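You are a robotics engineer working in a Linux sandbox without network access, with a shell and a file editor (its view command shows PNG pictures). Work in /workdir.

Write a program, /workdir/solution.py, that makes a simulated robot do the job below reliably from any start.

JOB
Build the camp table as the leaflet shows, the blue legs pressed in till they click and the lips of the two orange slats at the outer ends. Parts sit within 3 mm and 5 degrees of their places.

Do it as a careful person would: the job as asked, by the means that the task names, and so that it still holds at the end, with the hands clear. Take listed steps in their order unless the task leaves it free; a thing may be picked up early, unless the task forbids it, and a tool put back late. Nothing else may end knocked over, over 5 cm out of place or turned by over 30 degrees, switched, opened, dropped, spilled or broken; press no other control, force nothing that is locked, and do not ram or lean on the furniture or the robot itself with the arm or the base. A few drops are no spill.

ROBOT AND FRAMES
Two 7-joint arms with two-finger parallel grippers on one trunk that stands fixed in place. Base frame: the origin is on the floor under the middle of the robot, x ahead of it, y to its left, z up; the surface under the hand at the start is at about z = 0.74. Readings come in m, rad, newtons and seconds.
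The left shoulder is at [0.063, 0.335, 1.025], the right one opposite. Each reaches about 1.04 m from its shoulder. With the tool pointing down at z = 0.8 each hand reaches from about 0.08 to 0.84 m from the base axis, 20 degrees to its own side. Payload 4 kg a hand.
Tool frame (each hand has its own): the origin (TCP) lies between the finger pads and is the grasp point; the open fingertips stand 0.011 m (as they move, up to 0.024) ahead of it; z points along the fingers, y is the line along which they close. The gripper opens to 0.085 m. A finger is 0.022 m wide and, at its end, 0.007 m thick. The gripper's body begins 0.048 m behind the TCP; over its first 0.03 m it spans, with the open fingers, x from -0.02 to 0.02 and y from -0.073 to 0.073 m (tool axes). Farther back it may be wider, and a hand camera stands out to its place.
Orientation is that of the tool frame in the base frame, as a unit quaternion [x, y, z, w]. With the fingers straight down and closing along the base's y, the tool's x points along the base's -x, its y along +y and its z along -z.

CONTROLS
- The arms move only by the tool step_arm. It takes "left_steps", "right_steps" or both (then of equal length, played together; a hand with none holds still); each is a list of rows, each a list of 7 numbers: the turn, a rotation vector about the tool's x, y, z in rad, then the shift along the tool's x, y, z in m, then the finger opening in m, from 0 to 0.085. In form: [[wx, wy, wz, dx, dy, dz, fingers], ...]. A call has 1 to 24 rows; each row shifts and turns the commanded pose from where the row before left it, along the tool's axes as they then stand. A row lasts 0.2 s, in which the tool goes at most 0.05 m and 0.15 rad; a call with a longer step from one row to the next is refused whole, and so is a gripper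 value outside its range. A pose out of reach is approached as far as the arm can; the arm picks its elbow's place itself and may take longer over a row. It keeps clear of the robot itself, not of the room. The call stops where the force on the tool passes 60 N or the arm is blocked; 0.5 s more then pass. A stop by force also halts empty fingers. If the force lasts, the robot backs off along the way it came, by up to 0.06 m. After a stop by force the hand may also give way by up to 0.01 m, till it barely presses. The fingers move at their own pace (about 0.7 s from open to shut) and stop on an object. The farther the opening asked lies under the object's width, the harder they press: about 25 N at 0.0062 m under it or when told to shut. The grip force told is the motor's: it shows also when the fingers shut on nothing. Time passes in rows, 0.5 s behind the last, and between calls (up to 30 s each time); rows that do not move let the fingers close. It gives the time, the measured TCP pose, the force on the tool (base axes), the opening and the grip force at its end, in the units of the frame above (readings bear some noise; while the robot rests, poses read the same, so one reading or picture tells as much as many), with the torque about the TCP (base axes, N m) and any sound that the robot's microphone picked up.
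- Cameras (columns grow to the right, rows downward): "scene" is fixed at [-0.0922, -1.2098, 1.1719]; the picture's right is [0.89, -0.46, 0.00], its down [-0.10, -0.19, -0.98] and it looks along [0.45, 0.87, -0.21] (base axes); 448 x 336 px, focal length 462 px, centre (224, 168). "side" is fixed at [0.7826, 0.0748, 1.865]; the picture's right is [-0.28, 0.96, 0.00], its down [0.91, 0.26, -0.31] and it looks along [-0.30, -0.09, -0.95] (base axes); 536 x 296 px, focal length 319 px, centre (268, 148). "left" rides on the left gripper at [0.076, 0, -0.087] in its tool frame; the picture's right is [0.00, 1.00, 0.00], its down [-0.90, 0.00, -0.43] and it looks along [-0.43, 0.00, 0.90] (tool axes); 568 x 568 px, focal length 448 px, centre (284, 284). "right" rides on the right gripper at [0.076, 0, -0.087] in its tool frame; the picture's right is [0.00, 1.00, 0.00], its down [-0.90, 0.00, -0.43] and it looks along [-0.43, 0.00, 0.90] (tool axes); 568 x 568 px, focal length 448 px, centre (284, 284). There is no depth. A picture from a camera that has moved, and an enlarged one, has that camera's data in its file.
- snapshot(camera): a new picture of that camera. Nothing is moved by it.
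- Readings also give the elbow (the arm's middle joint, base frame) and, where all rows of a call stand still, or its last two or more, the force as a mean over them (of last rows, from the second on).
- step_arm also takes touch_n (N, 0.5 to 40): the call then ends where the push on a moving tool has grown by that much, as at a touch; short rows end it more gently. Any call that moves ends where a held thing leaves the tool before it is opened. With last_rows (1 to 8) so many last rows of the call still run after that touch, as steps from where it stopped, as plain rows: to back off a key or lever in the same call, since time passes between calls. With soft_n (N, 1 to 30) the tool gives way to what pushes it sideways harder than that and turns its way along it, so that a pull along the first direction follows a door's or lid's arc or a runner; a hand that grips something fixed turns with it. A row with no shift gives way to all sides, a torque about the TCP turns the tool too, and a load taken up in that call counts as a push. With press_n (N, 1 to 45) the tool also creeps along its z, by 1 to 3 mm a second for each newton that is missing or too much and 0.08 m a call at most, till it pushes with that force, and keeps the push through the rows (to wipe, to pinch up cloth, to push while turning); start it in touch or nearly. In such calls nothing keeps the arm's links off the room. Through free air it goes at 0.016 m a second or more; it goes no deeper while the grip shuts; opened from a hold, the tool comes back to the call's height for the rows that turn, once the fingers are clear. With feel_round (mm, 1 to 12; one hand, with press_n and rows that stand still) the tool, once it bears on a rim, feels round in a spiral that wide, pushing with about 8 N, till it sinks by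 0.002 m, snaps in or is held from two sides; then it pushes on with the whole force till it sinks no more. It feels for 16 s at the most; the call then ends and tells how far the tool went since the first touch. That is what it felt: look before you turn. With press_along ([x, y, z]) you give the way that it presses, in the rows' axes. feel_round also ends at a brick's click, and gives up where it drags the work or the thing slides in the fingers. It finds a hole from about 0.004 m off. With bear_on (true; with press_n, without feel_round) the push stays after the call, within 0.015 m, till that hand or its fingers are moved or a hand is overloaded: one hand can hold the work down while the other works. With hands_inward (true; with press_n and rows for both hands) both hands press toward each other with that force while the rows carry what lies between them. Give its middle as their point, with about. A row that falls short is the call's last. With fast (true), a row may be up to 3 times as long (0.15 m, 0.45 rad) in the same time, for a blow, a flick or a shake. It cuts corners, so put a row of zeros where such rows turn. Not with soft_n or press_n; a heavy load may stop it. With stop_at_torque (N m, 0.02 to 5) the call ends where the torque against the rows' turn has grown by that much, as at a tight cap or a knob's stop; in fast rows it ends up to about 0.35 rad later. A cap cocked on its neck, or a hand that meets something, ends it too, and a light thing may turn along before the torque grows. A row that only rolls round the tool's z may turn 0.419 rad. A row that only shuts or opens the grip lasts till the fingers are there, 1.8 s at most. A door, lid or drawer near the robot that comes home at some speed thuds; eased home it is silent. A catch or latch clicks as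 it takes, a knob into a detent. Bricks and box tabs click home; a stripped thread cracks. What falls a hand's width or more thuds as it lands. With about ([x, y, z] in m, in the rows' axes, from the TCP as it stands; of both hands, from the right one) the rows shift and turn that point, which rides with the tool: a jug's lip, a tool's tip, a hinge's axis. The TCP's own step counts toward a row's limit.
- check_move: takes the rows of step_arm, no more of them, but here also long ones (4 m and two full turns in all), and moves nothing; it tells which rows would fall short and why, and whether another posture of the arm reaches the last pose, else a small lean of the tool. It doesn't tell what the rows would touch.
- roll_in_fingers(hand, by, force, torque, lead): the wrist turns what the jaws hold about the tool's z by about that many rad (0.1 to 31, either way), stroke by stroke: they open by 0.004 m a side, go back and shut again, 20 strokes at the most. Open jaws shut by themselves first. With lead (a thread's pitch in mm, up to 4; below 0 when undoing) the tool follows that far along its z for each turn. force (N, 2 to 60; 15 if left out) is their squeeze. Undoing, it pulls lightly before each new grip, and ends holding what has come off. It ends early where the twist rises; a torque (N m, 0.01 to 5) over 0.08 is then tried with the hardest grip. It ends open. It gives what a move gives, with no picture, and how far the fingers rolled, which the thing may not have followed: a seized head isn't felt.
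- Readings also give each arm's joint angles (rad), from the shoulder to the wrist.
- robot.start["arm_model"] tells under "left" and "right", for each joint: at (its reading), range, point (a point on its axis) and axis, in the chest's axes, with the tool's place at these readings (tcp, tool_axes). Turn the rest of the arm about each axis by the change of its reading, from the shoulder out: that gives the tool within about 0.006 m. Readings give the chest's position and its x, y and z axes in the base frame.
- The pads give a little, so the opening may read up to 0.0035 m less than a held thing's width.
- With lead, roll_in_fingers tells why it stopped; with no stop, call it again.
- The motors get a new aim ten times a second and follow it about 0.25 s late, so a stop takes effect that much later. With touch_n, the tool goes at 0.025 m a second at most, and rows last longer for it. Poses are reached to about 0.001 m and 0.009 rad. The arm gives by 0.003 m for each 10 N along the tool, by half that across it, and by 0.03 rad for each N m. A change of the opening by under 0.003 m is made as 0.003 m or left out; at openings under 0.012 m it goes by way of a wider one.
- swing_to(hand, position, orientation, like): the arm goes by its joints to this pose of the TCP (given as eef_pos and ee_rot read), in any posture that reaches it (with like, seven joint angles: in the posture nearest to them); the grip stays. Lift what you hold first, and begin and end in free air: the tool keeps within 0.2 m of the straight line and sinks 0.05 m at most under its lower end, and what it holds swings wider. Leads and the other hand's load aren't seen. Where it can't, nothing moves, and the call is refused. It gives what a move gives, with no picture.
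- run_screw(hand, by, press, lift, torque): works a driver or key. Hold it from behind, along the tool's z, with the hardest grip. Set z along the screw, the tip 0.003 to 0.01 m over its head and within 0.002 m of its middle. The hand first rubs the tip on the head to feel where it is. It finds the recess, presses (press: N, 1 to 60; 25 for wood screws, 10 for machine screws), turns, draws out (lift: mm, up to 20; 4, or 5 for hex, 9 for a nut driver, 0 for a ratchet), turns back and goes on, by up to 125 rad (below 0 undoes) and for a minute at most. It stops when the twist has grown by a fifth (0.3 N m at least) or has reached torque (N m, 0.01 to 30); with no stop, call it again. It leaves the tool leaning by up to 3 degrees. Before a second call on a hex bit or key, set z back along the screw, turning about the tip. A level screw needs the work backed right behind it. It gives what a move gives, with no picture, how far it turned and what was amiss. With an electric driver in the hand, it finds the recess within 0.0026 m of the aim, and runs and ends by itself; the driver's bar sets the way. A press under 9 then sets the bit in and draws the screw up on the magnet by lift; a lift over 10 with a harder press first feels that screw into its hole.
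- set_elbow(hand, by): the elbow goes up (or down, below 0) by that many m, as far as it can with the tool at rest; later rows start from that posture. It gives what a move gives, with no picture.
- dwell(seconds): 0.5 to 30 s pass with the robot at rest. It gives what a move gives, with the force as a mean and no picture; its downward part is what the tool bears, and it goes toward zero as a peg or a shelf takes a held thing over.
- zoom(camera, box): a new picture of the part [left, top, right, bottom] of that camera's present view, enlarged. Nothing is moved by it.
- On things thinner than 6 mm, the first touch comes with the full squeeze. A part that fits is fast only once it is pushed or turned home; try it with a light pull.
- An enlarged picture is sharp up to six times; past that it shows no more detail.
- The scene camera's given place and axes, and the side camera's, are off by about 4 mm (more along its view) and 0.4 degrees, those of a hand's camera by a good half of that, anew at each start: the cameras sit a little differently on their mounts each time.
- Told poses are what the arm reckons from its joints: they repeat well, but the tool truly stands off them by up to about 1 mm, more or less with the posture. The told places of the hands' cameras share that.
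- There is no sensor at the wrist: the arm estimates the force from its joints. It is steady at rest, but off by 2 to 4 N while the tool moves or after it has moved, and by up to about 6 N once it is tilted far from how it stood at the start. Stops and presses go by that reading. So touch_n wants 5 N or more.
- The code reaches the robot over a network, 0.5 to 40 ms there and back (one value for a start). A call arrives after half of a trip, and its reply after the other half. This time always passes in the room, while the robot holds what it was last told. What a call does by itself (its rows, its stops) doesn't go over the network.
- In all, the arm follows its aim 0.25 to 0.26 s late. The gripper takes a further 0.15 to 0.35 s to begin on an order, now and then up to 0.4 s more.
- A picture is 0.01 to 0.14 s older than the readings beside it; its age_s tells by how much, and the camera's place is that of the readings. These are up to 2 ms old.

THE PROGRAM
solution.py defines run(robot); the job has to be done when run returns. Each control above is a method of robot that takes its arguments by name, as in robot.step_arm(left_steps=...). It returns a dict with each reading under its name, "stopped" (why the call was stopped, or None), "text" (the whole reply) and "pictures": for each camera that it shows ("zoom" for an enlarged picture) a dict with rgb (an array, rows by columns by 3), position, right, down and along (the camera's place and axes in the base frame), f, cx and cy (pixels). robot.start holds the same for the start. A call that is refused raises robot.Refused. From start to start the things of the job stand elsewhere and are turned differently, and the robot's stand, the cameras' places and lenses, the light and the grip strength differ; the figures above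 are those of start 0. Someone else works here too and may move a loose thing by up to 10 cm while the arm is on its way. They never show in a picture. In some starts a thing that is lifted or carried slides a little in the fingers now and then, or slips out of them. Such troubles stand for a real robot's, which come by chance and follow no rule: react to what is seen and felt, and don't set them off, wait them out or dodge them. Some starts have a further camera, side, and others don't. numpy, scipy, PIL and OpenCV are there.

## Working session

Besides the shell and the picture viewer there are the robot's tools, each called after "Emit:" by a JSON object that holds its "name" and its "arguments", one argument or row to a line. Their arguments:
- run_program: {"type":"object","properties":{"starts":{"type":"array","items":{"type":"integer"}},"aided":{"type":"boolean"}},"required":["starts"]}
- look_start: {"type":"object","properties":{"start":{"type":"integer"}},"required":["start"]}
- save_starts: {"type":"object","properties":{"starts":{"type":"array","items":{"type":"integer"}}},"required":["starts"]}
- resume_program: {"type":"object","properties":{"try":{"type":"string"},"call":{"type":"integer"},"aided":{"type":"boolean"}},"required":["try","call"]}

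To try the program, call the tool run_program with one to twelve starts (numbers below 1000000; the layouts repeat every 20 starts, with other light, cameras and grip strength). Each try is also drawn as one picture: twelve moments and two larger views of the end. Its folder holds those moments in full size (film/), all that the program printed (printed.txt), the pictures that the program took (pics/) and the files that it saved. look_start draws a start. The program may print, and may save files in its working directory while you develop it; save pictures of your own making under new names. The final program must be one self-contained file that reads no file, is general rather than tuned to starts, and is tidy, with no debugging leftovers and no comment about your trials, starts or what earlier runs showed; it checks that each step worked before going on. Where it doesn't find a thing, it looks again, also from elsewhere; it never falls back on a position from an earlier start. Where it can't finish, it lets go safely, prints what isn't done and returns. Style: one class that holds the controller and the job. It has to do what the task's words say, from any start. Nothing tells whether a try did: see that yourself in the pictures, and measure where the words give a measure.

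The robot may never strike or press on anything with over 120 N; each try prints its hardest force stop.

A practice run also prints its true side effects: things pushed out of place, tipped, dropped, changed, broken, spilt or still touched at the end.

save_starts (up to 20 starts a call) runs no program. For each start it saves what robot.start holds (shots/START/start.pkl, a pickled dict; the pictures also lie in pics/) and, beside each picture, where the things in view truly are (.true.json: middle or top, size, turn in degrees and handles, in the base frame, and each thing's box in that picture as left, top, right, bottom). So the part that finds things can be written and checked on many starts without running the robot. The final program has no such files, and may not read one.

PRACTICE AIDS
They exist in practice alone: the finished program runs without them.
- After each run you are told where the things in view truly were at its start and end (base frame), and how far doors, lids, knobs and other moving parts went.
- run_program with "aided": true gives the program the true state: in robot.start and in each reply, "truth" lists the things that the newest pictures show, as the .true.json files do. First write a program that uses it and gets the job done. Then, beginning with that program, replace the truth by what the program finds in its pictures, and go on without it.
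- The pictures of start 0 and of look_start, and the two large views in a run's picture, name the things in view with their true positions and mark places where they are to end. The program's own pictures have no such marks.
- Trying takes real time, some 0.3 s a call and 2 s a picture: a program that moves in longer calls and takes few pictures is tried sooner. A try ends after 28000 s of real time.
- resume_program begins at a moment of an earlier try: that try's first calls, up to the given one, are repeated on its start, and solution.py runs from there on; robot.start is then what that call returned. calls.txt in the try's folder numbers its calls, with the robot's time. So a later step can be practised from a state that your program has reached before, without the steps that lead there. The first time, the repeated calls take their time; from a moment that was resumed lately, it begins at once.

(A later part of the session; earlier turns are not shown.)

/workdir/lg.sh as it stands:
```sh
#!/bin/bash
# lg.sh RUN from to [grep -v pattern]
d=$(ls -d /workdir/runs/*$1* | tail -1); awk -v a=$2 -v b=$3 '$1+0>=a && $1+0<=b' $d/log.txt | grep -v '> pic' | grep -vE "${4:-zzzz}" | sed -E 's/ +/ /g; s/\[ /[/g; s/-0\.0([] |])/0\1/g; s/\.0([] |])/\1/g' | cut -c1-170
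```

Emit:
{"name": "run_program", "arguments": {
  "starts": [160,162,163,164,165,167,168,169,170,171,157,158]
}}

```text
start 160: the program ran to its end; ended at 941 s after 728 calls; force stops 0; side effects: none; picture: runs/030_start160/film.png
truly, at the start (base frame, m): table spine middle [0.408, 0.043, 0.767], turned -36.0 degrees; black table skid middle [0.699, 0.263, 0.76], turned -78.0 degrees; pegged table rail middle [0.561, -0.023, 0.77], turned -94.0 degrees; black table skid middle [0.641, -0.294, 0.764], turned 48.0 degrees; pegged table rail middle [0.618, -0.018, 0.77], turned -88.0 degrees; bamboo slat middle [0.418, 0.395, 0.769], turned -90.0 degrees; bamboo slat middle [0.418, 0.327, 0.769], turned -90.0 degrees; bamboo slat middle [0.418, 0.259, 0.769], turned -90.0 degrees; bamboo slat middle [0.418, -0.191, 0.769], turned -90.0 degrees; bamboo slat middle [0.418, -0.259, 0.769], turned -90.0 degrees; orange edge slat middle [0.418, 0.191, 0.773], turned -90.0 degrees; orange edge slat middle [0.418, -0.327, 0.773], turned -90.0 degrees; blue table leg middle [0.333, -0.4, 0.813], turned -90.0 degrees; blue table leg middle [0.388, -0.4, 0.813], turned -90.0 degrees; blue table leg middle [0.443, -0.4, 0.813], turned -90.0 degrees; blue table leg middle [0.498, -0.4, 0.813], turned -90.0 degrees
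truly, at the end (base frame, m): table spine middle [0.419, 0.0, 0.767], turned -90.0 degrees; black table skid middle [0.42, -0.105, 0.767], turned -90.0 degrees; pegged table rail middle [0.35, 0.001, 0.854], turned -90.0 degrees; black table skid middle [0.419, 0.106, 0.767], turned 90.0 degrees; pegged table rail middle [0.49, 0.001, 0.854], turned -90.0 degrees; bamboo slat middle [0.419, -0.083, 0.863], turned -90.0 degrees; bamboo slat middle [0.42, 0.084, 0.863], turned -90.0 degrees; bamboo slat middle [0.42, 0.043, 0.863], turned -90.0 degrees; bamboo slat middle [0.42, 0.0, 0.863], turned -90.0 degrees; bamboo slat middle [0.42, -0.041, 0.863], turned -90.0 degrees; orange edge slat middle [0.42, 0.126, 0.868], turned 90.0 degrees; orange edge slat middle [0.421, -0.126, 0.868], turned -90.0 degrees; blue table leg middle [0.35, -0.105, 0.808], turned -71.0 degrees; blue table leg middle [0.49, -0.105, 0.808], turned -49.0 degrees; blue table leg middle [0.489, 0.105, 0.808], turned -30.0 degrees; leg holder middle [0.415, -0.4, 0.769], turned -90.0 degrees
setback: the rail is no longer where it was
the table is built

start 162: the program ran to its end; ended at 868 s after 702 calls; force stops 0; side effects: none; picture: runs/030_start162/film.png
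truly, at the start (base frame, m): table spine middle [0.429, -0.078, 0.767], turned 176.0 degrees; black table skid middle [0.683, 0.315, 0.752], turned 3.0 degrees; pegged table rail middle [0.586, 0.014, 0.77], turned -90.0 degrees; black table skid middle [0.694, -0.32, 0.752], turned -179.0 degrees; pegged table rail middle [0.636, 0.014, 0.77], turned -90.0 degrees; bamboo slat middle [0.449, 0.418, 0.769], turned -90.0 degrees; bamboo slat middle [0.449, 0.35, 0.769], turned -90.0 degrees; bamboo slat middle [0.45, 0.282, 0.769], turned -90.0 degrees; bamboo slat middle [0.452, -0.168, 0.769], turned -90.0 degrees; bamboo slat middle [0.453, -0.236, 0.769], turned -90.0 degrees; orange edge slat middle [0.45, 0.214, 0.773], turned -90.0 degrees; orange edge slat middle [0.453, -0.304, 0.773], turned -90.0 degrees; blue table leg middle [0.369, -0.378, 0.813], turned -90.0 degrees; blue table leg middle [0.424, -0.377, 0.813], turned -90.0 degrees; blue table leg middle [0.479, -0.377, 0.813], turned -90.0 degrees; blue table leg middle [0.534, -0.377, 0.813], turned -90.0 degrees
truly, at the end (base frame, m): table spine middle [0.451, 0.023, 0.767], turned -89.0 degrees; black table skid middle [0.45, 0.128, 0.767], turned 91.0 degrees; pegged table rail middle [0.381, 0.022, 0.854], turned -89.0 degrees; black table skid middle [0.452, -0.082, 0.767], turned -89.0 degrees; pegged table rail middle [0.521, 0.024, 0.854], turned -89.0 degrees; bamboo slat middle [0.45, 0.107, 0.863], turned -89.0 degrees; bamboo slat middle [0.451, 0.065, 0.863], turned -89.0 degrees; bamboo slat middle [0.451, 0.023, 0.863], turned -89.0 degrees; bamboo slat middle [0.452, -0.019, 0.863], turned -89.0 degrees; bamboo slat middle [0.453, -0.061, 0.863], turned -89.0 degrees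; orange edge slat middle [0.45, 0.15, 0.868], turned 91.0 degrees; orange edge slat middle [0.453, -0.103, 0.868], turned -90.0 degrees; blue table leg middle [0.382, -0.083, 0.808], turned -59.0 degrees; blue table leg middle [0.522, -0.082, 0.808], turned -59.0 degrees; blue table leg middle [0.38, 0.127, 0.808], turned -29.0 degrees; blue table leg middle [0.52, 0.129, 0.808], turned -6.0 degrees
setback: the bamboo left the right hand
the table is built

start 163: the program ran to its end; ended at 859 s after 687 calls; force stops 0; side effects: none; picture: runs/030_start163/film.png
truly, at the start (base frame, m): table spine middle [0.534, 0.044, 0.767], turned 35.0 degrees; black table skid middle [0.823, 0.437, 0.761], turned -101.0 degrees; pegged table rail middle [0.695, 0.099, 0.77], turned -91.0 degrees; black table skid middle [0.83, -0.196, 0.76], turned -120.0 degrees; pegged table rail middle [0.787, 0.038, 0.749], turned 91.0 degrees; bamboo slat middle [0.565, 0.506, 0.769], turned -91.0 degrees; bamboo slat middle [0.564, 0.438, 0.769], turned -91.0 degrees; bamboo slat middle [0.563, 0.37, 0.769], turned -91.0 degrees; bamboo slat middle [0.558, -0.08, 0.769], turned -91.0 degrees; bamboo slat middle [0.557, -0.148, 0.769], turned -91.0 degrees; orange edge slat middle [0.563, 0.302, 0.773], turned -91.0 degrees; orange edge slat middle [0.556, -0.216, 0.773], turned -91.0 degrees; blue table leg middle [0.47, -0.288, 0.813], turned -91.0 degrees; blue table leg middle [0.525, -0.289, 0.813], turned -91.0 degrees; blue table leg middle [0.58, -0.289, 0.813], turned -91.0 degrees; blue table leg middle [0.635, -0.29, 0.813], turned -91.0 degrees
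truly, at the end (base frame, m): table spine middle [0.536, 0.111, 0.767], turned 90.0 degrees; black table skid middle [0.535, 0.006, 0.767], turned -91.0 degrees; pegged table rail middle [0.466, 0.113, 0.854], turned -91.0 degrees; black table skid middle [0.537, 0.216, 0.767], turned -91.0 degrees; pegged table rail middle [0.606, 0.109, 0.854], turned 90.0 degrees; bamboo slat middle [0.535, 0.027, 0.863], turned -92.0 degrees; bamboo slat middle [0.537, 0.195, 0.863], turned -91.0 degrees; bamboo slat middle [0.537, 0.153, 0.863], turned -91.0 degrees; bamboo slat middle [0.536, 0.111, 0.863], turned -91.0 degrees; bamboo slat middle [0.536, 0.069, 0.863], turned -92.0 degrees; orange edge slat middle [0.537, 0.237, 0.868], turned 89.0 degrees; orange edge slat middle [0.535, -0.015, 0.868], turned -92.0 degrees; blue table leg middle [0.607, 0.215, 0.808], turned -62.0 degrees; blue table leg middle [0.606, 0.004, 0.808], turned -62.0 degrees; blue table leg middle [0.466, 0.007, 0.808], turned -62.0 degrees; blue table leg middle [0.467, 0.218, 0.808], turned -32.0 degrees
setback: the skid is no longer where it was
the table is built

start 164: the program ran to its end; ended at 916 s after 745 calls; force stops 0; side effects: none; picture: runs/030_start164/film.png
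truly, at the start (base frame, m): table spine middle [0.487, -0.141, 0.767], turned -160.0 degrees; black table skid middle [0.722, 0.339, 0.767], turned -102.0 degrees; pegged table rail middle [0.66, -0.072, 0.77], turned -90.0 degrees; black table skid middle [0.753, -0.462, 0.763], turned -54.0 degrees; pegged table rail middle [0.71, -0.072, 0.77], turned -90.0 degrees; bamboo slat middle [0.527, 0.333, 0.769], turned -90.0 degrees; bamboo slat middle [0.527, 0.265, 0.769], turned -90.0 degrees; bamboo slat middle [0.526, 0.197, 0.769], turned -90.0 degrees; bamboo slat middle [0.525, -0.253, 0.769], turned -90.0 degrees; bamboo slat middle [0.525, -0.321, 0.769], turned -90.0 degrees; orange edge slat middle [0.526, 0.129, 0.773], turned -90.0 degrees; orange edge slat middle [0.524, -0.389, 0.773], turned -90.0 degrees; blue table leg middle [0.439, -0.461, 0.813], turned -90.0 degrees; blue table leg middle [0.494, -0.461, 0.813], turned -90.0 degrees; blue table leg middle [0.549, -0.462, 0.813], turned -90.0 degrees; blue table leg middle [0.604, -0.462, 0.813], turned -90.0 degrees
truly, at the end (base frame, m): table spine middle [0.502, -0.059, 0.767], turned -90.0 degrees; black table skid middle [0.503, 0.047, 0.767], turned -90.0 degrees; pegged table rail middle [0.433, -0.058, 0.854], turned -90.0 degrees; black table skid middle [0.502, -0.164, 0.767], turned 90.0 degrees; pegged table rail middle [0.573, -0.058, 0.854], turned -91.0 degrees; bamboo slat middle [0.502, -0.143, 0.863], turned -90.0 degrees; bamboo slat middle [0.504, 0.026, 0.863], turned -90.0 degrees; bamboo slat middle [0.503, -0.016, 0.863], turned -90.0 degrees; bamboo slat middle [0.503, -0.058, 0.863], turned -90.0 degrees; bamboo slat middle [0.503, -0.1, 0.863], turned -90.0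 degrees; orange edge slat middle [0.504, 0.067, 0.868], turned 90.0 degrees; orange edge slat middle [0.502, -0.184, 0.868], turned -90.0 degrees; blue table leg middle [0.573, 0.046, 0.808], turned -30.0 degrees; blue table leg middle [0.572, -0.164, 0.808], turned -31.0 degrees; blue table leg middle [0.432, -0.164, 0.808], turned -30.0 degrees; blue table leg middle [0.433, 0.047, 0.808], turned -44.0 degrees
setback: the bamboo left the right hand
setback: the bamboo left the left hand
setback: the bamboo left the left hand
the table is built

start 165: the program ran to its end; ended at 783 s after 644 calls; force stops 0; side effects: none; picture: runs/030_start165/film.png
truly, at the start (base frame, m): table spine middle [0.443, 0.098, 0.767], turned -122.0 degrees; black table skid middle [0.686, 0.357, 0.765], turned 112.0 degrees; pegged table rail middle [0.603, 0.09, 0.77], turned -90.0 degrees; black table skid middle [0.72, -0.241, 0.752], turned 15.0 degrees; pegged table rail middle [0.653, 0.09, 0.77], turned -90.0 degrees; bamboo slat middle [0.468, 0.495, 0.769], turned -90.0 degrees; bamboo slat middle [0.468, 0.427, 0.769], turned -90.0 degrees; bamboo slat middle [0.468, 0.359, 0.769], turned -90.0 degrees; bamboo slat middle [0.468, -0.091, 0.769], turned -90.0 degrees; bamboo slat middle [0.468, -0.159, 0.769], turned -90.0 degrees; orange edge slat middle [0.468, 0.291, 0.773], turned -90.0 degrees; orange edge slat middle [0.468, -0.227, 0.773], turned -90.0 degrees; blue table leg middle [0.383, -0.3, 0.813], turned -90.0 degrees; blue table leg middle [0.438, -0.3, 0.813], turned -90.0 degrees; blue table leg middle [0.493, -0.3, 0.813], turned -90.0 degrees; blue table leg middle [0.548, -0.3, 0.813], turned -90.0 degrees
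truly, at the end (base frame, m): table spine middle [0.449, 0.099, 0.767], turned -89.0 degrees; black table skid middle [0.447, 0.204, 0.767], turned 91.0 degrees; pegged table rail middle [0.379, 0.098, 0.854], turned -89.0 degrees; black table skid middle [0.451, -0.007, 0.767], turned 91.0 degrees; pegged table rail middle [0.52, 0.1, 0.854], turned -89.0 degrees; bamboo slat middle [0.45, 0.015, 0.863], turned -89.0 degrees; bamboo slat middle [0.447, 0.183, 0.863], turned -89.0 degrees; bamboo slat middle [0.449, 0.14, 0.863], turned -89.0 degrees; bamboo slat middle [0.449, 0.099, 0.863], turned -89.0 degrees; bamboo slat middle [0.45, 0.057, 0.863], turned -89.0 degrees; orange edge slat middle [0.447, 0.225, 0.868], turned 91.0 degrees; orange edge slat middle [0.452, -0.028, 0.868], turned -89.0 degrees; blue table leg middle [0.381, -0.008, 0.808], turned -28.0 degrees; blue table leg middle [0.377, 0.203, 0.808], turned -30.0 degrees; blue table leg middle [0.517, 0.205, 0.808], turned 1.0 degrees; slat rest middle [0.468, 0.393, 0.759], turned -90.0 degrees
the table is built

start 167: the program ran to its end; ended at 1760 s after 1338 calls; force stops 0; side effects: none; picture: runs/030_start167/film.png
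truly, at the start (base frame, m): table spine middle [0.354, -0.017, 0.767], turned 142.0 degrees; black table skid middle [0.606, 0.424, 0.767], turned 162.0 degrees; pegged table rail middle [0.543, 0.019, 0.77], turned -92.0 degrees; black table skid middle [0.646, -0.264, 0.762], turned 84.0 degrees; pegged table rail middle [0.593, 0.018, 0.77], turned -92.0 degrees; bamboo slat middle [0.42, 0.428, 0.769], turned -92.0 degrees; bamboo slat middle [0.418, 0.36, 0.769], turned -92.0 degrees; bamboo slat middle [0.416, 0.292, 0.769], turned -92.0 degrees; bamboo slat middle [0.403, -0.158, 0.769], turned -92.0 degrees; bamboo slat middle [0.401, -0.226, 0.769], turned -92.0 degrees; orange edge slat middle [0.414, 0.224, 0.773], turned -92.0 degrees; orange edge slat middle [0.399, -0.294, 0.773], turned -92.0 degrees; blue table leg middle [0.312, -0.364, 0.813], turned -92.0 degrees; blue table leg middle [0.367, -0.366, 0.813], turned -92.0 degrees; blue table leg middle [0.422, -0.367, 0.813], turned -92.0 degrees; blue table leg middle [0.477, -0.369, 0.813], turned -92.0 degrees
truly, at the end (base frame, m): table spine middle [0.41, 0.031, 0.767], turned 88.0 degrees; black table skid middle [0.407, -0.075, 0.767], turned 90.0 degrees; pegged table rail middle [0.48, 0.031, 0.854], turned -92.0 degrees; black table skid middle [0.414, 0.136, 0.767], turned 90.0 degrees; pegged table rail middle [0.341, 0.031, 0.854], turned -92.0 degrees; bamboo slat middle [0.408, -0.053, 0.863], turned -90.0 degrees; bamboo slat middle [0.413, 0.114, 0.863], turned -90.0 degrees; bamboo slat middle [0.412, 0.073, 0.863], turned -90.0 degrees; bamboo slat middle [0.411, 0.031, 0.863], turned -90.0 degrees; bamboo slat middle [0.41, -0.011, 0.863], turned -90.0 degrees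; orange edge slat middle [0.415, 0.157, 0.868], turned 90.0 degrees; orange edge slat middle [0.407, -0.096, 0.868], turned -90.0 degrees; blue table leg middle [0.337, -0.075, 0.808], turned -32.0 degrees; blue table leg middle [0.477, -0.075, 0.808], turned -62.0 degrees; blue table leg middle [0.344, 0.136, 0.808], turned -32.0 degrees; blue table leg middle [0.484, 0.136, 0.808], turned -32.0 degrees
setback: the skid left the left hand
setback: the rail is no longer where it was
setback: the rail does not go in
setback: the rail does not go in
setback: the rail does not go in
setback: the rail does not go in
setback: the rail does not go in
setback: the rail left the right hand
the table is built

start 168: the program ran to its end; ended at 806 s after 661 calls; force stops 0; side effects: none; picture: runs/030_start168/film.png
truly, at the start (base frame, m): table spine middle [0.359, -0.017, 0.767], turned -92.0 degrees; black table skid middle [0.541, 0.327, 0.767], turned -28.0 degrees; pegged table rail middle [0.504, -0.057, 0.77], turned -90.0 degrees; black table skid middle [0.608, -0.412, 0.763], turned -95.0 degrees; pegged table rail middle [0.54, -0.045, 0.77], turned 89.0 degrees; bamboo slat middle [0.366, 0.347, 0.769], turned -90.0 degrees; bamboo slat middle [0.366, 0.279, 0.769], turned -90.0 degrees; bamboo slat middle [0.367, 0.211, 0.769], turned -90.0 degrees; bamboo slat middle [0.37, -0.239, 0.769], turned -90.0 degrees; bamboo slat middle [0.37, -0.307, 0.769], turned -90.0 degrees; orange edge slat middle [0.367, 0.143, 0.773], turned -90.0 degrees; orange edge slat middle [0.371, -0.375, 0.773], turned -90.0 degrees; blue table leg middle [0.286, -0.448, 0.813], turned -90.0 degrees; blue table leg middle [0.341, -0.448, 0.813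], turned -90.0 degrees; blue table leg middle [0.396, -0.448, 0.813], turned -90.0 degrees; blue table leg middle [0.451, -0.447, 0.813], turned -90.0 degrees
truly, at the end (base frame, m): table spine middle [0.369, -0.046, 0.767], turned -90.0 degrees; black table skid middle [0.369, -0.151, 0.767], turned -91.0 degrees; pegged table rail middle [0.44, -0.046, 0.854], turned -90.0 degrees; black table skid middle [0.369, 0.059, 0.767], turned -90.0 degrees; pegged table rail middle [0.3, -0.045, 0.854], turned 90.0 degrees; bamboo slat middle [0.37, -0.129, 0.863], turned -90.0 degrees; bamboo slat middle [0.37, 0.038, 0.863], turned -91.0 degrees; bamboo slat middle [0.37, -0.004, 0.863], turned -91.0 degrees; bamboo slat middle [0.37, -0.046, 0.863], turned -91.0 degrees; bamboo slat middle [0.37, -0.087, 0.863], turned -90.0 degrees; orange edge slat middle [0.37, 0.08, 0.868], turned 90.0 degrees; orange edge slat middle [0.37, -0.172, 0.868], turned -90.0 degrees; blue table leg middle [0.299, -0.15, 0.808], turned -30.0 degrees; blue table leg middle [0.439, -0.152, 0.808], turned -31.0 degrees; blue table leg middle [0.439, 0.059, 0.808], turned 0.0 degrees; blue table leg middle [0.299, 0.06, 0.808], turned 0.0 degrees
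the table is built

start 169: the program ran to its end; ended at 809 s after 681 calls; force stops 0; side effects: none; picture: runs/030_start169/film.png
truly, at the start (base frame, m): table spine middle [0.309, 0.044, 0.767], turned 119.0 degrees; black table skid middle [0.605, 0.378, 0.752], turned -178.0 degrees; pegged table rail middle [0.5, 0.046, 0.77], turned -92.0 degrees; black table skid middle [0.585, -0.344, 0.752], turned -179.0 degrees; pegged table rail middle [0.55, 0.045, 0.77], turned -92.0 degrees; bamboo slat middle [0.377, 0.455, 0.769], turned -92.0 degrees; bamboo slat middle [0.375, 0.387, 0.769], turned -92.0 degrees; bamboo slat middle [0.373, 0.319, 0.769], turned -92.0 degrees; bamboo slat middle [0.36, -0.131, 0.769], turned -92.0 degrees; bamboo slat middle [0.358, -0.199, 0.769], turned -92.0 degrees; orange edge slat middle [0.371, 0.251, 0.773], turned -92.0 degrees; orange edge slat middle [0.357, -0.267, 0.773], turned -92.0 degrees; blue table leg middle [0.269, -0.338, 0.813], turned -92.0 degrees; blue table leg middle [0.324, -0.339, 0.813], turned -92.0 degrees; blue table leg middle [0.379, -0.341, 0.813], turned -92.0 degrees; blue table leg middle [0.434, -0.342, 0.813], turned -92.0 degrees
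truly, at the end (base frame, m): table spine middle [0.366, 0.061, 0.767], turned 89.0 degrees; black table skid middle [0.365, -0.044, 0.767], turned -91.0 degrees; pegged table rail middle [0.297, 0.061, 0.854], turned -91.0 degrees; black table skid middle [0.368, 0.166, 0.767], turned -91.0 degrees; pegged table rail middle [0.436, 0.06, 0.854], turned -91.0 degrees; bamboo slat middle [0.366, -0.024, 0.863], turned -91.0 degrees; bamboo slat middle [0.367, 0.145, 0.863], turned -91.0 degrees; bamboo slat middle [0.367, 0.102, 0.863], turned -91.0 degrees; bamboo slat middle [0.366, 0.06, 0.863], turned -91.0 degrees; bamboo slat middle [0.365, 0.019, 0.863], turned -91.0 degrees; orange edge slat middle [0.368, 0.187, 0.868], turned 89.0 degrees; orange edge slat middle [0.364, -0.066, 0.868], turned -91.0 degrees; blue table leg middle [0.295, -0.043, 0.808], turned -41.0 degrees; blue table leg middle [0.435, -0.045, 0.808], turned -62.0 degrees; blue table leg middle [0.298, 0.167, 0.808], turned -32.0 degrees; blue table leg middle [0.438, 0.165, 0.808], turned -32.0 degrees
the table is built

start 170: the program ran to its end; ended at 815 s after 679 calls; force stops 0; side effects: none; picture: runs/030_start170/film.png
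truly, at the start (base frame, m): table spine middle [0.501, -0.009, 0.767], turned 56.0 degrees; black table skid middle [0.827, 0.322, 0.761], turned -85.0 degrees; pegged table rail middle [0.688, -0.027, 0.77], turned -92.0 degrees; black table skid middle [0.793, -0.378, 0.752], turned -177.0 degrees; pegged table rail middle [0.738, -0.028, 0.77], turned -92.0 degrees; bamboo slat middle [0.564, 0.381, 0.769], turned -92.0 degrees; bamboo slat middle [0.562, 0.314, 0.769], turned -92.0 degrees; bamboo slat middle [0.56, 0.246, 0.769], turned -92.0 degrees; bamboo slat middle [0.548, -0.204, 0.769], turned -92.0 degrees; bamboo slat middle [0.546, -0.272, 0.769], turned -92.0 degrees; orange edge slat middle [0.558, 0.178, 0.773], turned -92.0 degrees; orange edge slat middle [0.544, -0.34, 0.773], turned -92.0 degrees; blue table leg middle [0.457, -0.411, 0.813], turned -92.0 degrees; blue table leg middle [0.512, -0.412, 0.813], turned -92.0 degrees; blue table leg middle [0.567, -0.414, 0.813], turned -92.0 degrees; blue table leg middle [0.622, -0.415, 0.813], turned -92.0 degrees
truly, at the end (base frame, m): table spine middle [0.53, -0.015, 0.767], turned 88.0 degrees; black table skid middle [0.527, -0.12, 0.767], turned -92.0 degrees; pegged table rail middle [0.46, -0.012, 0.854], turned -92.0 degrees; black table skid middle [0.533, 0.09, 0.767], turned -92.0 degrees; pegged table rail middle [0.6, -0.017, 0.854], turned -92.0 degrees; bamboo slat middle [0.528, -0.098, 0.863], turned -92.0 degrees; bamboo slat middle [0.532, 0.069, 0.863], turned -92.0 degrees; bamboo slat middle [0.531, 0.027, 0.863], turned -92.0 degrees; bamboo slat middle [0.53, -0.015, 0.863], turned -93.0 degrees; bamboo slat middle [0.529, -0.056, 0.863], turned -92.0 degrees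; orange edge slat middle [0.534, 0.112, 0.868], turned 88.0 degrees; orange edge slat middle [0.526, -0.141, 0.868], turned -92.0 degrees; blue table leg middle [0.457, -0.117, 0.808], turned -65.0 degrees; blue table leg middle [0.597, -0.122, 0.808], turned -65.0 degrees; blue table leg middle [0.463, 0.093, 0.808], turned -34.0 degrees; blue table leg middle [0.603, 0.088, 0.808], turned -64.0 degrees
setback: the spine is no longer where it was
the table is built

start 171: the program ran to its end; ended at 833 s after 670 calls; force stops 0; side effects: none; picture: runs/030_start171/film.png
truly, at the start (base frame, m): table spine middle [0.547, 0.037, 0.767], turned 148.0 degrees; black table skid middle [0.824, 0.388, 0.762], turned -110.0 degrees; pegged table rail middle [0.713, 0.055, 0.77], turned -90.0 degrees; black table skid middle [0.803, -0.303, 0.764], turned 129.0 degrees; pegged table rail middle [0.763, 0.055, 0.77], turned -90.0 degrees; bamboo slat middle [0.579, 0.46, 0.769], turned -90.0 degrees; bamboo slat middle [0.579, 0.392, 0.769], turned -90.0 degrees; bamboo slat middle [0.579, 0.324, 0.769], turned -90.0 degrees; bamboo slat middle [0.578, -0.126, 0.769], turned -90.0 degrees; bamboo slat middle [0.578, -0.194, 0.769], turned -90.0 degrees; orange edge slat middle [0.578, 0.256, 0.773], turned -90.0 degrees; orange edge slat middle [0.578, -0.262, 0.773], turned -90.0 degrees; blue table leg middle [0.493, -0.335, 0.813], turned -90.0 degrees; blue table leg middle [0.548, -0.335, 0.813], turned -90.0 degrees; blue table leg middle [0.603, -0.335, 0.813], turned -90.0 degrees; blue table leg middle [0.658, -0.335, 0.813], turned -90.0 degrees
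truly, at the end (base frame, m): table spine middle [0.552, 0.065, 0.767], turned 90.0 degrees; black table skid middle [0.552, -0.041, 0.767], turned -90.0 degrees; pegged table rail middle [0.482, 0.065, 0.854], turned 90.0 degrees; black table skid middle [0.552, 0.17, 0.767], turned 90.0 degrees; pegged table rail middle [0.622, 0.064, 0.854], turned -90.0 degrees; bamboo slat middle [0.552, -0.02, 0.863], turned -90.0 degrees; bamboo slat middle [0.552, 0.148, 0.863], turned -90.0 degrees; bamboo slat middle [0.553, 0.106, 0.863], turned -90.0 degrees; bamboo slat middle [0.552, 0.064, 0.863], turned -90.0 degrees; bamboo slat middle [0.552, 0.023, 0.863], turned -90.0 degrees; orange edge slat middle [0.552, 0.19, 0.868], turned 90.0 degrees; orange edge slat middle [0.552, -0.061, 0.868], turned -90.0 degrees; blue table leg middle [0.482, 0.17, 0.808], turned -30.0 degrees; blue table leg middle [0.621, -0.041, 0.808], turned -61.0 degrees; blue table leg middle [0.481, -0.04, 0.808], turned -60.0 degrees; blue table leg middle [0.622, 0.17, 0.808], turned -60.0 degrees
the table is built

start 157: the program ran to its end; ended at 806 s after 663 calls; force stops 0; side effects: none; picture: runs/030_start157/film.png
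truly, at the start (base frame, m): table spine middle [0.464, 0.017, 0.767], turned -105.0 degrees; black table skid middle [0.705, 0.412, 0.752], turned 170.0 degrees; pegged table rail middle [0.603, 0.04, 0.77], turned -90.0 degrees; black table skid middle [0.688, -0.274, 0.765], turned 79.0 degrees; pegged table rail middle [0.658, -0.004, 0.77], turned 88.0 degrees; bamboo slat middle [0.468, 0.445, 0.769], turned -90.0 degrees; bamboo slat middle [0.468, 0.377, 0.769], turned -90.0 degrees; bamboo slat middle [0.468, 0.309, 0.769], turned -90.0 degrees; bamboo slat middle [0.468, -0.141, 0.769], turned -90.0 degrees; bamboo slat middle [0.468, -0.209, 0.769], turned -90.0 degrees; orange edge slat middle [0.468, 0.241, 0.773], turned -90.0 degrees; orange edge slat middle [0.468, -0.277, 0.773], turned -90.0 degrees; blue table leg middle [0.383, -0.35, 0.813], turned -90.0 degrees; blue table leg middle [0.438, -0.35, 0.813], turned -90.0 degrees; blue table leg middle [0.493, -0.35, 0.813], turned -90.0 degrees; blue table leg middle [0.548, -0.35, 0.813], turned -90.0 degrees
truly, at the end (base frame, m): table spine middle [0.45, 0.05, 0.767], turned -89.0 degrees; black table skid middle [0.452, -0.055, 0.767], turned 91.0 degrees; pegged table rail middle [0.38, 0.049, 0.854], turned -88.0 degrees; black table skid middle [0.447, 0.155, 0.767], turned 91.0 degrees; pegged table rail middle [0.519, 0.052, 0.854], turned 91.0 degrees; bamboo slat middle [0.452, -0.034, 0.863], turned -89.0 degrees; bamboo slat middle [0.448, 0.134, 0.863], turned -89.0 degrees; bamboo slat middle [0.449, 0.092, 0.863], turned -89.0 degrees; bamboo slat middle [0.449, 0.05, 0.863], turned -89.0 degrees; bamboo slat middle [0.451, 0.008, 0.863], turned -89.0 degrees; orange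 edge slat middle [0.446, 0.175, 0.868], turned 91.0 degrees; orange edge slat middle [0.453, -0.076, 0.868], turned -89.0 degrees; blue table leg middle [0.382, -0.057, 0.808], turned -58.0 degrees; blue table leg middle [0.522, -0.054, 0.808], turned -59.0 degrees; blue table leg middle [0.517, 0.156, 0.808], turned -29.0 degrees; blue table leg middle [0.377, 0.153, 0.808], turned -29.0 degrees
the table is built

start 158: the program ran to its end; ended at 809 s after 669 calls; force stops 0; side effects: none; picture: runs/030_start158/film.png
truly, at the start (base frame, m): table spine middle [0.587, -0.041, 0.767], turned 64.0 degrees; black table skid middle [0.687, 0.317, 0.767], turned -5.0 degrees; pegged table rail middle [0.414, -0.033, 0.77], turned -113.0 degrees; black table skid middle [0.769, -0.384, 0.761], turned -112.0 degrees; pegged table rail middle [0.699, -0.045, 0.77], turned -89.0 degrees; bamboo slat middle [0.51, 0.358, 0.769], turned -89.0 degrees; bamboo slat middle [0.511, 0.29, 0.769], turned -89.0 degrees; bamboo slat middle [0.511, 0.222, 0.769], turned -89.0 degrees; bamboo slat middle [0.515, -0.228, 0.769], turned -89.0 degrees; bamboo slat middle [0.516, -0.296, 0.769], turned -89.0 degrees; orange edge slat middle [0.512, 0.154, 0.773], turned -89.0 degrees; orange edge slat middle [0.517, -0.364, 0.773], turned -89.0 degrees; blue table leg middle [0.432, -0.438, 0.813], turned -89.0 degrees; blue table leg middle [0.487, -0.437, 0.813], turned -89.0 degrees; blue table leg middle [0.542, -0.437, 0.813], turned -89.0 degrees; blue table leg middle [0.597, -0.436, 0.813], turned -89.0 degrees
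truly, at the end (base frame, m): table spine middle [0.582, -0.037, 0.767], turned 90.0 degrees; black table skid middle [0.582, 0.068, 0.767], turned -90.0 degrees; pegged table rail middle [0.513, -0.036, 0.854], turned -90.0 degrees; black table skid middle [0.582, -0.142, 0.767], turned -90.0 degrees; pegged table rail middle [0.652, -0.036, 0.854], turned -90.0 degrees; bamboo slat middle [0.583, -0.12, 0.863], turned 90.0 degrees; bamboo slat middle [0.582, 0.048, 0.863], turned -90.0 degrees; bamboo slat middle [0.583, 0.006, 0.863], turned -90.0 degrees; bamboo slat middle [0.582, -0.036, 0.863], turned -90.0 degrees; bamboo slat middle [0.583, -0.078, 0.863], turned -90.0 degrees; orange edge slat middle [0.582, 0.09, 0.868], turned 90.0 degrees; orange edge slat middle [0.583, -0.162, 0.868], turned -90.0 degrees; blue table leg middle [0.512, -0.142, 0.808], turned -59.0 degrees; blue table leg middle [0.652, -0.142, 0.808], turned -59.0 degrees; blue table leg middle [0.512, 0.069, 0.808], turned -59.0 degrees; blue table leg middle [0.652, 0.068, 0.808], turned -59.0 degrees
the table is built
```

```bash
cd /workdir; grep -nE 'SETBACK|fill |square_up' runs/030_start167/log.txt | sed 's/  */ /g' | cut -c1-100 | head -50
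```

```text
163: 35 fill (spine,0) t=199 clock=53
196: 58 fill (skid,1) t=222 clock=109
254: 94 fill (skid,-1) t=253 clock=151
274: 106 SETBACK the skid left the left hand
339: 132 fill (skid,-1) t=298 clock=199
400: 169 fill (leg,(1,1)) t=337 clock=254
449: 199 fill (leg,(1,-1)) t=365 clock=292
508: 235 fill (leg,(-1,1)) t=397 clock=333
555: 263 fill (leg,(-1,-1)) t=423 clock=368
602: 291 fill (rail,-1) t=452 clock=401
625: 309 SETBACK the rail is no longer where it was
697: 335 fill (rail,-1) t=594 clock=450
762: 379 fill (rail,1) t=651 clock=528
848: 437 SETBACK the rail does not go in
852: 439 fill (rail,1) t=719 clock=607
907: 476 SETBACK the rail does not go in
960: 510 fill (rail,1) t=808 clock=689
1052: 572 SETBACK the rail does not go in
1129: 639 fill (rail,1) t=918 clock=842
1232: 710 SETBACK the rail does not go in
1314: 779 fill (rail,1) t=1022 clock=1030
1399: 836 SETBACK the rail does not go in
1477: 902 fill (rail,1) t=1135 clock=1192
1511: 926 SETBACK the rail left the right hand
1664: 997 fill (rail,1) t=1290 clock=1352
1757:1061 fill (bamboo,0) t=1347 clock=1449
1816:1097 fill (bamboo,1) t=1375 clock=1487
1877:1135 fill (bamboo,2) t=1405 clock=1530
1937:1172 fill (bamboo,-1) t=1434 clock=1567
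1996:1208 fill (bamboo,-2) t=1463 clock=1604
2061:1247 fill (orange,3) t=1497 clock=1645
2127:1287 fill (orange,-3) t=1544 clock=1696
```

```bash
cd /workdir && ./lg.sh 030_start167 335 440 'sfit|weight' | cut -c1-150
```

```text
 335 take_stock 8 items 
 335 fit spine+6 v8 [406.8 28.9 767.4|0 0 87.4] d [-0. 0.1 -0. ] 0 n12415 s0.59 x0.58 
 335 fit spine v8 [406.8 29.1 767.4|0 0 87.4] d [-0. 0.2 -0. ] 0 n3721 s0.64 x0.53 
 335 fit skid+2 v8 [411.6 134 767.4|0 0 -2.6] d [0.1 -0. -0. ] 0 n4388 s0.58 x0.58 
 335 fit skid+2 v8 [401.9 -75.8 767.4|0 0 -1.9] d [-0. 0. 0.] 0 n4337 s0.56 x0.52 
 335 find_parts 8 items 
 335 check_built 8 items 
 335 check_loose 8 items 
 335 fit orange v8 [398.1 -294.2 770.6|1.1 0.1 178.4] d [0.1 -0.2 0.1] 0.2 n143 s0.72 x0.76 
 335 fit orange v8 [413.3 223.7 768.8|0.9 0.3 178.2] d [-0. 0.5 -0.7] 0.6 n1156 s0.55 x0.72 
 335 fit bamboo v8 [400.1 -226.4 769.3|-0.1 0.3 -1.9] d [0. -0.4 -0.9] 0.4 n429 s0.78 x0.81 
 335 fit bamboo v8 [402 -158.4 769.1|-0.1 -0.3 -1.6] d [-0.2 0.2 0. ] 0.4 n749 s0.82 x0.85 
 335 fit bamboo v8 [415.4 291.7 768.6|-0.3 -0.1 -1.8] d [0.4 0.5 -0.4] 0.5 n431 s0.88 x0.80 
 335 fit bamboo v8 [417.3 359.2 769.3|0 0 -1.6] d [0. 0. 0.] 0 n0 s0.00 x0.00 BAD
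 335 fit bamboo v8 [419.2 427.3 769.4|0.3 -0.2 -1.6] d [0. 0. 0.] 0 n0 s0.00 x0.00 BAD
 335 fit rail v8 [592.4 16.9 764.4|-0.2 0 88.2] d [0. -0.4 0.4] 0.3 n4905 s0.72 x0.73 
 335 fit rail v8 [549.9 124.1 764.5|0 0.1 88.2] d [0. -0. -0.] 0 n3995 s0.56 x0.53 
 335 check_loose = False
 335 orange[398 -294 770.5|0.9 -0.1 178.4] orange[413.3 223.7 768.8|0.9 0.3 178.2] bamboo[400.1 -226.4 769.3|-0.1 0.3 -1.9] bamboo[402 -158.4 769.1|-0
 335 mat [447.2 22.1 755.4|0 0 -1.7] ['[653.1 21 740|0 0 1.7]']
 335 finish_started 
 335 fill (rail,-1) t=594 clock=450
 335 inspect 
 336 > r 4 [361.4 -50 1010.2|-179.9 -25 -0.2] F [-0.7 0.1 0.6] w 85.1 q7 -1.27 
 339 > r 2 [437.7 -49.9 1009.9|179.8 -24.8 -0.2] F [-2.6 0.1 -0.7] w 85.1 q7 -1.04 
 342 > r 5 [439.5 109.9 1010|179.8 -24.8 -0.2] F [-1.1 -0.4 0.5] w 85.1 q7 -1.16 
 345 > r 2 [361.6 110.7 1010|179.8 -24.8 -0.2] F [-2.8 -0.7 0.7] w 85.1 q7 -1.33 
 347 fit spine+6 v4 [406.8 29.2 767.4|0 0 87.4] d [0. 0.1 -0. ] 0 n7048 s0.60 x0.58 
 347 fit spine v4 [406.8 29.1 767.4|0 0 87.5] d [-0. -0.1 0. ] 0.1 n1809 s0.68 x0.54 
 347 fit skid+2 v4 [411.6 134.1 767.4|0 0 -2.7] d [-0. -0. -0.] 0.1 n2682 s0.56 x0.60 
 347 fit skid+2 v4 [401.9 -75.6 767.4|0 0 -2] d [0. 0. 0.] 0 n2561 s0.57 x0.54 
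 347 plan_any 2 items 1 items 
 347 plan_any = plan(right 1.5 way[0 0 17.6|180 0 0]26)
 347 take right rail[592.4 16.9 764.4|-0.2 0 88.2] way[0 0 17.6|180 0 0]26 
 348 > r 16 [593.8 17.9 891.2|179.7 0.2 88.1] F [-1.5 -1.2 -0.9] w 25.7 q7 0.82 
 350 fit rail v1 [592.8 16.5 764.4|-0.3 0.2 88.2] d [0.3 -0.4 0. ] 0.2 n471 s0.70 x0.63 
 351 > r 2 [592.7 16.7 821.6|179.7 0.2 88.1] F [-2.3 -1.3 0.3] w 25.7 q7 0.80 
 353 fit rail v1 [593 16.2 764.5|-0.2 0.3 88.2] d [0.3 -0.3 0.1] 0.1 n447 s0.60 x0.52 
 353 fit rail v2 [592.9 16.4 764.5|-0.2 0.2 88.3] d [-0.1 0.1 0. ] 0 n917 s0.63 x0.54 
 353 fit rail v2 [592.9 16.4 764.5|-0.2 0.2 88.3] d [0. 0. 0.] 0 n917 s0.63 x0.54 
 353 fit rail v2 [593.1 17.5 765|89.6 0.3 88.3] d [0.1 1.2 0.5] 0.3 n755 s0.36 x0.04 
 353 fit rail v2 [592.9 16.4 764.5|179.8 0.2 88.3] d [0. 0. 0.] 0 n218 s0.79 x0.79 
 353 fit rail v2 [592.9 18.2 765.5|-89.9 0.3 88.3] d [-0.1 1.8 1. ] 0.3 n701 s0.26 x0.03 BAD
 354 > r 1 [592 16.4 814.2|179.7 0.3 88.1] F [-2.6 0.1 0.8] w 25.7 q7 0.80 
 355 > r 4 [592.6 16.8 782|179.7 0.3 88.1] F [-1.7 -0.7 0.2] w 25.7 q7 0.79 
 356 > r 1 [592.6 16.8 782.1|179.7 0.2 88.1] F [-2.1 -0.7 0.5] w 18.2 q7 0.79 
 356 take = True
 357 > r 3 [592.3 16.7 812.5|-179.9 0.4 88.2] F [-1.9 0.2 -1.3] w 18.2 q7 0.80 
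 357 insert right (rail,-1) [0 0 0|0 0 0] 
 357 line_up right (rail,-1) [0 0 0|0 0 0] [0. 0. 23.] 
 358 > r 11 [335.9 32.6 915|-179.9 0.4 87.1] F [-1.7 -0.3 -0.3] w 18.2 q7 0.41 
 360 fit rail v1 [336.5 32.6 892.8|0.2 0.5 87.1] d [0. 0.6 -4.1] 0.1 n286 s0.59 x0.49 
 360 fit spine+6 v1 [407.4 27.5 767.4|0 0 87.4] d [0.6 -1.5 -0. ] 0.1 n979 s0.60 x0.62 
 361 > r 1 [337.1 30.9 899.4|180 0 87.2] F [-0.9 1.2 -0.8] w 18.2 q7 0.40 
 362 > r 1 [337.1 30.7 893.2|180 0 87.2] F [-1.4 -0.5 -0.4] w 18.2 q7 0.40 
 364 fit rail v1 [337.4 30.4 872|0.2 0.2 87.1] d [-0. -0.2 -0.2] 0.1 n286 s0.60 x0.48 
 364 fit spine+6 v2 [407.5 27.5 767.4|0 0 87.4] d [0.1 0. -0. ] 0 n1814 s0.58 x0.59 
 364 feed right [-0. -0. -1000.] 0.013 0.01 
 365 > r 5 [337 30.6 880.1|180 0 87.2] F [-0.9 -0.1 -0.1] w 18.2 q7 0.39 
 366 > r 3 [337.4 30.6 870.7|180 0.2 87.2] F [-1.7 -0.2 -1.1] w 18.2 q7 0.39 
 366 feed = True
 368 fit rail v1 [337.5 30.5 849.1|0.1 0.2 87.2] d [0. 0. 0.] 0 n286 s0.59 x0.48 
 368 bear_down right 10 
 369 > r 1 [337.5 31 870.4|179.9 0.1 87.1] F [-3. 0.3 5. ] w 18.2 q7 0.38 
 370 > r 1 [337.3 31.2 870.3|179.8 0.2 87.1] F [-2.7 -0.4 9.5] w 18.2 q7 0.38 
 370 bear_down = False
 371 > r 1 [337.1 30.7 870.8|180 0 87.2] F [-2.3 0.3 -0.1] w 18.2 q7 0.39 
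 371 let_go right 
 372 > r 1 [337.4 30.8 871|180 0 87.2] F [-2.6 0.4 0.6] w 28.1 q7 0.39 
 373 > r 2 [336.5 30.4 910.8|179.9 -0.1 87.2] F [-1.2 -0.2 -1.1] w 28.1 q7 0.41 
 373 confirm right rail[337.6 30.6 848.4|0 0 87.3] (rail,-1) 
 374 > r 1 [337.6 30.4 941.2|179.9 -0.1 87.2] F [-1.7 -1.3 -0.4] w 60.1 q7 0.43 
 377 > r 3 [336.8 30.7 1021.6|-180 -0.2 87.2] F [-1.5 -0.4 -0.8] w 60.1 q7 0.46 
 379 fit spine+6 v2 [407.1 28.2 767.4|0 0 87.4] d [-0.4 0.7 0. ] 0 n2546 s0.56 x0.59 
 379 fit rail v2 [337.3 30.6 848.4|-0.3 0.2 87.1] d [-0.2 -0. -0. ] 0.3 n940 s0.71 x0.64 
 379 fill (rail,1) t=651 clock=528
 379 inspect 
 380 > r 16 [360.5 -52 1010.6|179.8 -24.8 0.2] F [-2.1 -0.2 0.2] w 85.1 q7 -1.30 
 383 > r 2 [436.8 -51.4 1011.4|179.8 -25 0.2] F [-1. -0.9 0.4] w 85.1 q7 -1.10 
 386 > r 5 [437.9 107.8 1010.5|179.8 -25 0.2] F [-1.6 0.4 0.2] w 85.1 q7 -1.26 
 389 > r 2 [360.5 107.9 1010.5|179.9 -25.1 0.2] F [-0.9 -1.1 0.2] w 85.1 q7 -1.43 
 391 fit spine+7 v4 [406.7 29.3 767.4|0 0 87.4] d [-0.4 1.1 0. ] 0.1 n7901 s0.59 x0.58 
 391 fit spine v4 [406.8 28.9 767.4|0 0 87.5] d [0.1 -0.4 -0. ] 0.1 n1736 s0.69 x0.60 
 391 fit skid+2 v4 [411.6 134 767.4|0 0 -2.4] d [-0. -0.3 -0. ] 0.3 n2320 s0.55 x0.58 
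 391 fit skid+2 v4 [402 -75.7 767.4|0 0 -2] d [0.2 -0.3 0. ] 0 n2216 s0.53 x0.49 
 391 plan_any 1 items 1 items 
 391 plan_any = plan(right 1 way[-42 0 17.6|180 0 0]38)
 391 take right rail[549.9 124.1 764.5|0 0.1 88.2] way[-42 0 17.6|180 0 0]38 
 392 > r 16 [549 81.4 892.6|180 0.2 88.2] F [-2.6 -0.9 0.2] w 38 q7 0.63 
 394 fit rail v1 [550.4 123.5 764.3|-0.1 0.3 88.2] d [0.5 -0.6 -0.2] 0.3 n396 s0.66 x0.61 
 395 > r 2 [548.6 81.9 822.2|-179.9 0.4 88.1] F [-2.1 -0.2 -0.5] w 38 q7 0.60 
 397 fit rail v1 [550.7 123.4 764.3|-0.1 0.4 88.2] d [0.3 -0.1 -0. ] 0 n383 s0.58 x0.52 
 397 fit rail v2 [550.6 123.4 764.2|-0.1 0.4 88.2] d [-0.1 -0. -0.1] 0.1 n780 s0.60 x0.54 
 397 fit rail v2 [550.6 123.4 764.2|-0.2 0.4 88.2] d [0. -0. -0.] 0 n779 s0.60 x0.54 
 397 fit rail v2 [543.5 126 763.7|89.8 0.2 88.2] d [-7.1 2.6 -0.5] 0.2 n877 s0.31 x0.03 
 397 fit rail v2 [550.5 119.3 764.6|179.8 0.6 88.2] d [-0.1 -4.1 0.4] 0.2 n193 s0.60 x0.18 
 397 fit rail v2 [550.4 119.9 765|-90 0.7 88.2] d [-0.2 -3.5 0.8] 0.3 n596 s0.26 x0.03 BAD
 398 > r 1 [548.8 82.1 813.6|-179.8 0.4 88.1] F [-1. -0.1 0.3] w 38 q7 0.59 
 399 > r 4 [549.1 81.4 781.6|-179.8 0.4 88.1] F [-2.5 0.5 1.3] w 38 q7 0.59 
 400 > r 1 [549 81.4 781.4|179.9 0.9 88.1] F [-1.8 -0.3 0.6] w 18.2 q7 0.58 
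 400 take = True
 401 > r 3 [549.1 81.2 811.4|-179.9 0.9 88.1] F [-1.7 0.9 -0.6] w 18.2 q7 0.59 
 401 insert right (rail,1) [0 0 0|0 0 0] 
 401 line_up right (rail,1) [0 0 0|0 0 0] [0. 0. 23.] 
 402 > r 8 [474.3 -14.1 914.5|-179.8 0.2 87.2] F [-0.4 -0.4 -0.7] w 18.2 q7 0.57 
 404 fit rail v1 [476.8 28.2 898.5|0.3 -0.4 87.3] d [-0. 1.2 1.5] 0.6 n291 s0.52 x0.50 
 404 fit spine+7 v1 [407.2 27.2 767.4|0 0 87.3] d [0.4 -1.7 -0. ] 0.2 n855 s0.59 x0.54 
 405 > r 1 [474.8 -16.5 894.5|179.9 0.6 87.2] F [-1.7 -0.2 -2. ] w 18.2 q7 0.56 
 406 > r 1 [474.8 -16.8 888.1|179.9 0.7 87.2] F [-1.6 0.1 -0.5] w 18.2 q7 0.55 
 408 fit rail v1 [477 25.5 872.2|0.1 0.1 87.3] d [0. 0. 0.1] 0 n290 s0.53 x0.51 
 408 fit spine+7 v2 [407.2 27.1 767.4|0 0 87.3] d [-0. -0. -0.] 0 n1629 s0.56 x0.51 
 409 > r 1 [475.1 -17.8 887.3|-179.9 0.7 87.2] F [-1.7 -0.4 -0.5] w 18.2 q7 0.56 
 411 fit rail v1 [477.4 24.5 871|0.1 0 87.3] d [0. 0. 0.] 0 n290 s0.53 x0.51 
 411 fit spine+7 v2 [407.2 27.1 767.4|0 0 87.3] d [-0. -0.1 -0. ] 0 n1628 s0.57 x0.52 
 411 feed right [-0. -0. -1000.] 0.013 0.01 
 412 > r 5 [475.9 -17.1 882.4|179.7 0.8 87.2] F [-2. -1.2 14.4] w 18.2 q7 0.55 
 413 > r 10 [476.2 -17 882.4|179.6 0.7 87.2] F [-2.4 -0.6 14.7] w 18.2 q7 0.55 
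 414 > r 10 [476.4 -17.2 882.4|179.5 0.6 87.2] F [-2.9 -0.4 13.9] w 18.2 q7 0.55 
 414 feed = False
 415 > r 3 [475 -17.8 887.3|179.9 0.6 87.2] F [-1.6 -0.8 -1.1] w 18.2 q7 0.56 
 415 line_up right (rail,1) [0 0 0|0 0 0] [0. 0. 23.] 
 416 > r 1 [475.2 -17.2 913.5|179.9 0.6 87.2] F [-1.5 0.3 -1.4] w 18.2 q7 0.57 
 418 fit rail v1 [477.3 25.2 896.2|0.1 0.3 87.3] d [0. -0. -0.3] 0.2 n291 s0.52 x0.48 
 418 fit spine+7 v1 [407.3 27 767.4|0 0 87.5] d [0.2 -0.1 -0. ] 0.2 n846 s0.58 x0.56 
 419 > r 1 [475.2 -16.7 894.6|179.9 0.6 87.2] F [-2.2 -1. -0.3] w 18.2 q7 0.56 
 420 > r 1 [474.9 -17 888|180 0.6 87.2] F [-1.3 0.1 -0.1] w 18.2 q7 0.56 
 422 fit rail v1 [477.2 25.3 871.7|0.1 0.2 87.3] d [0. 0. 0.1] 0 n291 s0.52 x0.49 
 422 fit spine+7 v2 [407.3 27 767.4|0 0 87.5] d [-0. 0.1 -0. ] 0 n1621 s0.57 x0.53 
 422 feed right [-0. -0. -1000.] 0.013 0.01 
 423 > r 5 [475.2 -16 882.2|179.7 0.6 87.2] F [-3.9 -1.3 14.3] w 18.2 q7 0.55 
 424 > r 10 [475.5 -16.2 882.1|179.6 0.6 87.2] F [-1.9 -1.4 11.8] w 18.2 q7 0.55 
 425 > r 10 [476.1 -16.1 882.6|179.6 0.6 87.2] F [-2.1 -0.8 10.4] w 18.2 q7 0.55 
 425 feed = False
 426 > r 3 [475.6 -17 888.1|179.9 0.6 87.2] F [-2. 0.8 -0.5] w 18.2 q7 0.56 
 426 line_up right (rail,1) [0 0 0|0 0 0] [0. 0. 23.] 
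 427 > r 1 [475.1 -16.5 913.1|-179.9 0.6 87.2] F [-2.2 -0.3 -1.9] w 18.2 q7 0.57 
 429 fit rail v1 [477.1 25.9 896.3|0.1 0.3 87.2] d [-0. 0. -0.] 0.1 n291 s0.52 x0.50 
 429 fit spine+7 v1 [407.3 26.9 767.4|0 0 87.6] d [-0. -0.1 -0. ] 0.1 n847 s0.57 x0.56 
 430 > r 1 [475.4 -16.7 893.7|179.9 0.6 87.2] F [-1.9 0. -1. ] w 18.2 q7 0.56 
 431 > r 1 [475.2 -16.8 888.4|-179.9 0.7 87.2] F [-1. -0.9 0.5] w 18.2 q7 0.56 
 433 fit rail v1 [477.4 25.4 871.5|0.1 0.3 87.2] d [-0. 0. 0.] 0 n291 s0.52 x0.51 
 433 fit spine+7 v2 [407.4 26.9 767.4|0 0 87.6] d [0.2 0. -0. ] 0 n1620 s0.55 x0.53 
 433 feed right [-0. -0. -1000.] 0.013 0.01 
 434 > r 5 [475.4 -16.1 882.5|179.7 0.6 87.3] F [-3.7 -1.4 13.2] w 18.2 q7 0.56 
 435 > r 10 [475.5 -16.4 882.4|179.7 0.6 87.2] F [-2.9 -2.6 11.7] w 18.2 q7 0.56 
 436 > r 10 [475.8 -16 882.5|179.6 0.6 87.2] F [-1.4 -0.2 12.8] w 18.2 q7 0.55 
 436 feed = False
 437 > r 3 [474.7 -17.9 887.3|179.9 0.6 87.2] F [-1.4 -0.5 -1.7] w 18.2 q7 0.56 
 437 SETBACK the rail does not go in
 437 withdraw 
 438 > r 1 [474.7 -17.7 887.3|179.9 0.6 87.2] F [-1.5 -0.5 -1.8] w 18.2 q7 0.56 
 439 > r 3 [474.8 -17.3 928.2|180 0.6 87.2] F [-1.8 -1.2 -2.1] w 18.2 q7 0.59 
 439 fill (rail,1) t=719 clock=607
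 439 insert right (rail,1) [0 0 0|0 0 0] 
 439 line_up right (rail,1) [0 0 0|0 0 0] [0. 0. 23.] 
 440 > r 1 [475.5 -18.1 913.5|-179.9 0.1 87.7] F [-1.3 -0.1 -0.2] w 18.2 q7 0.60 
```

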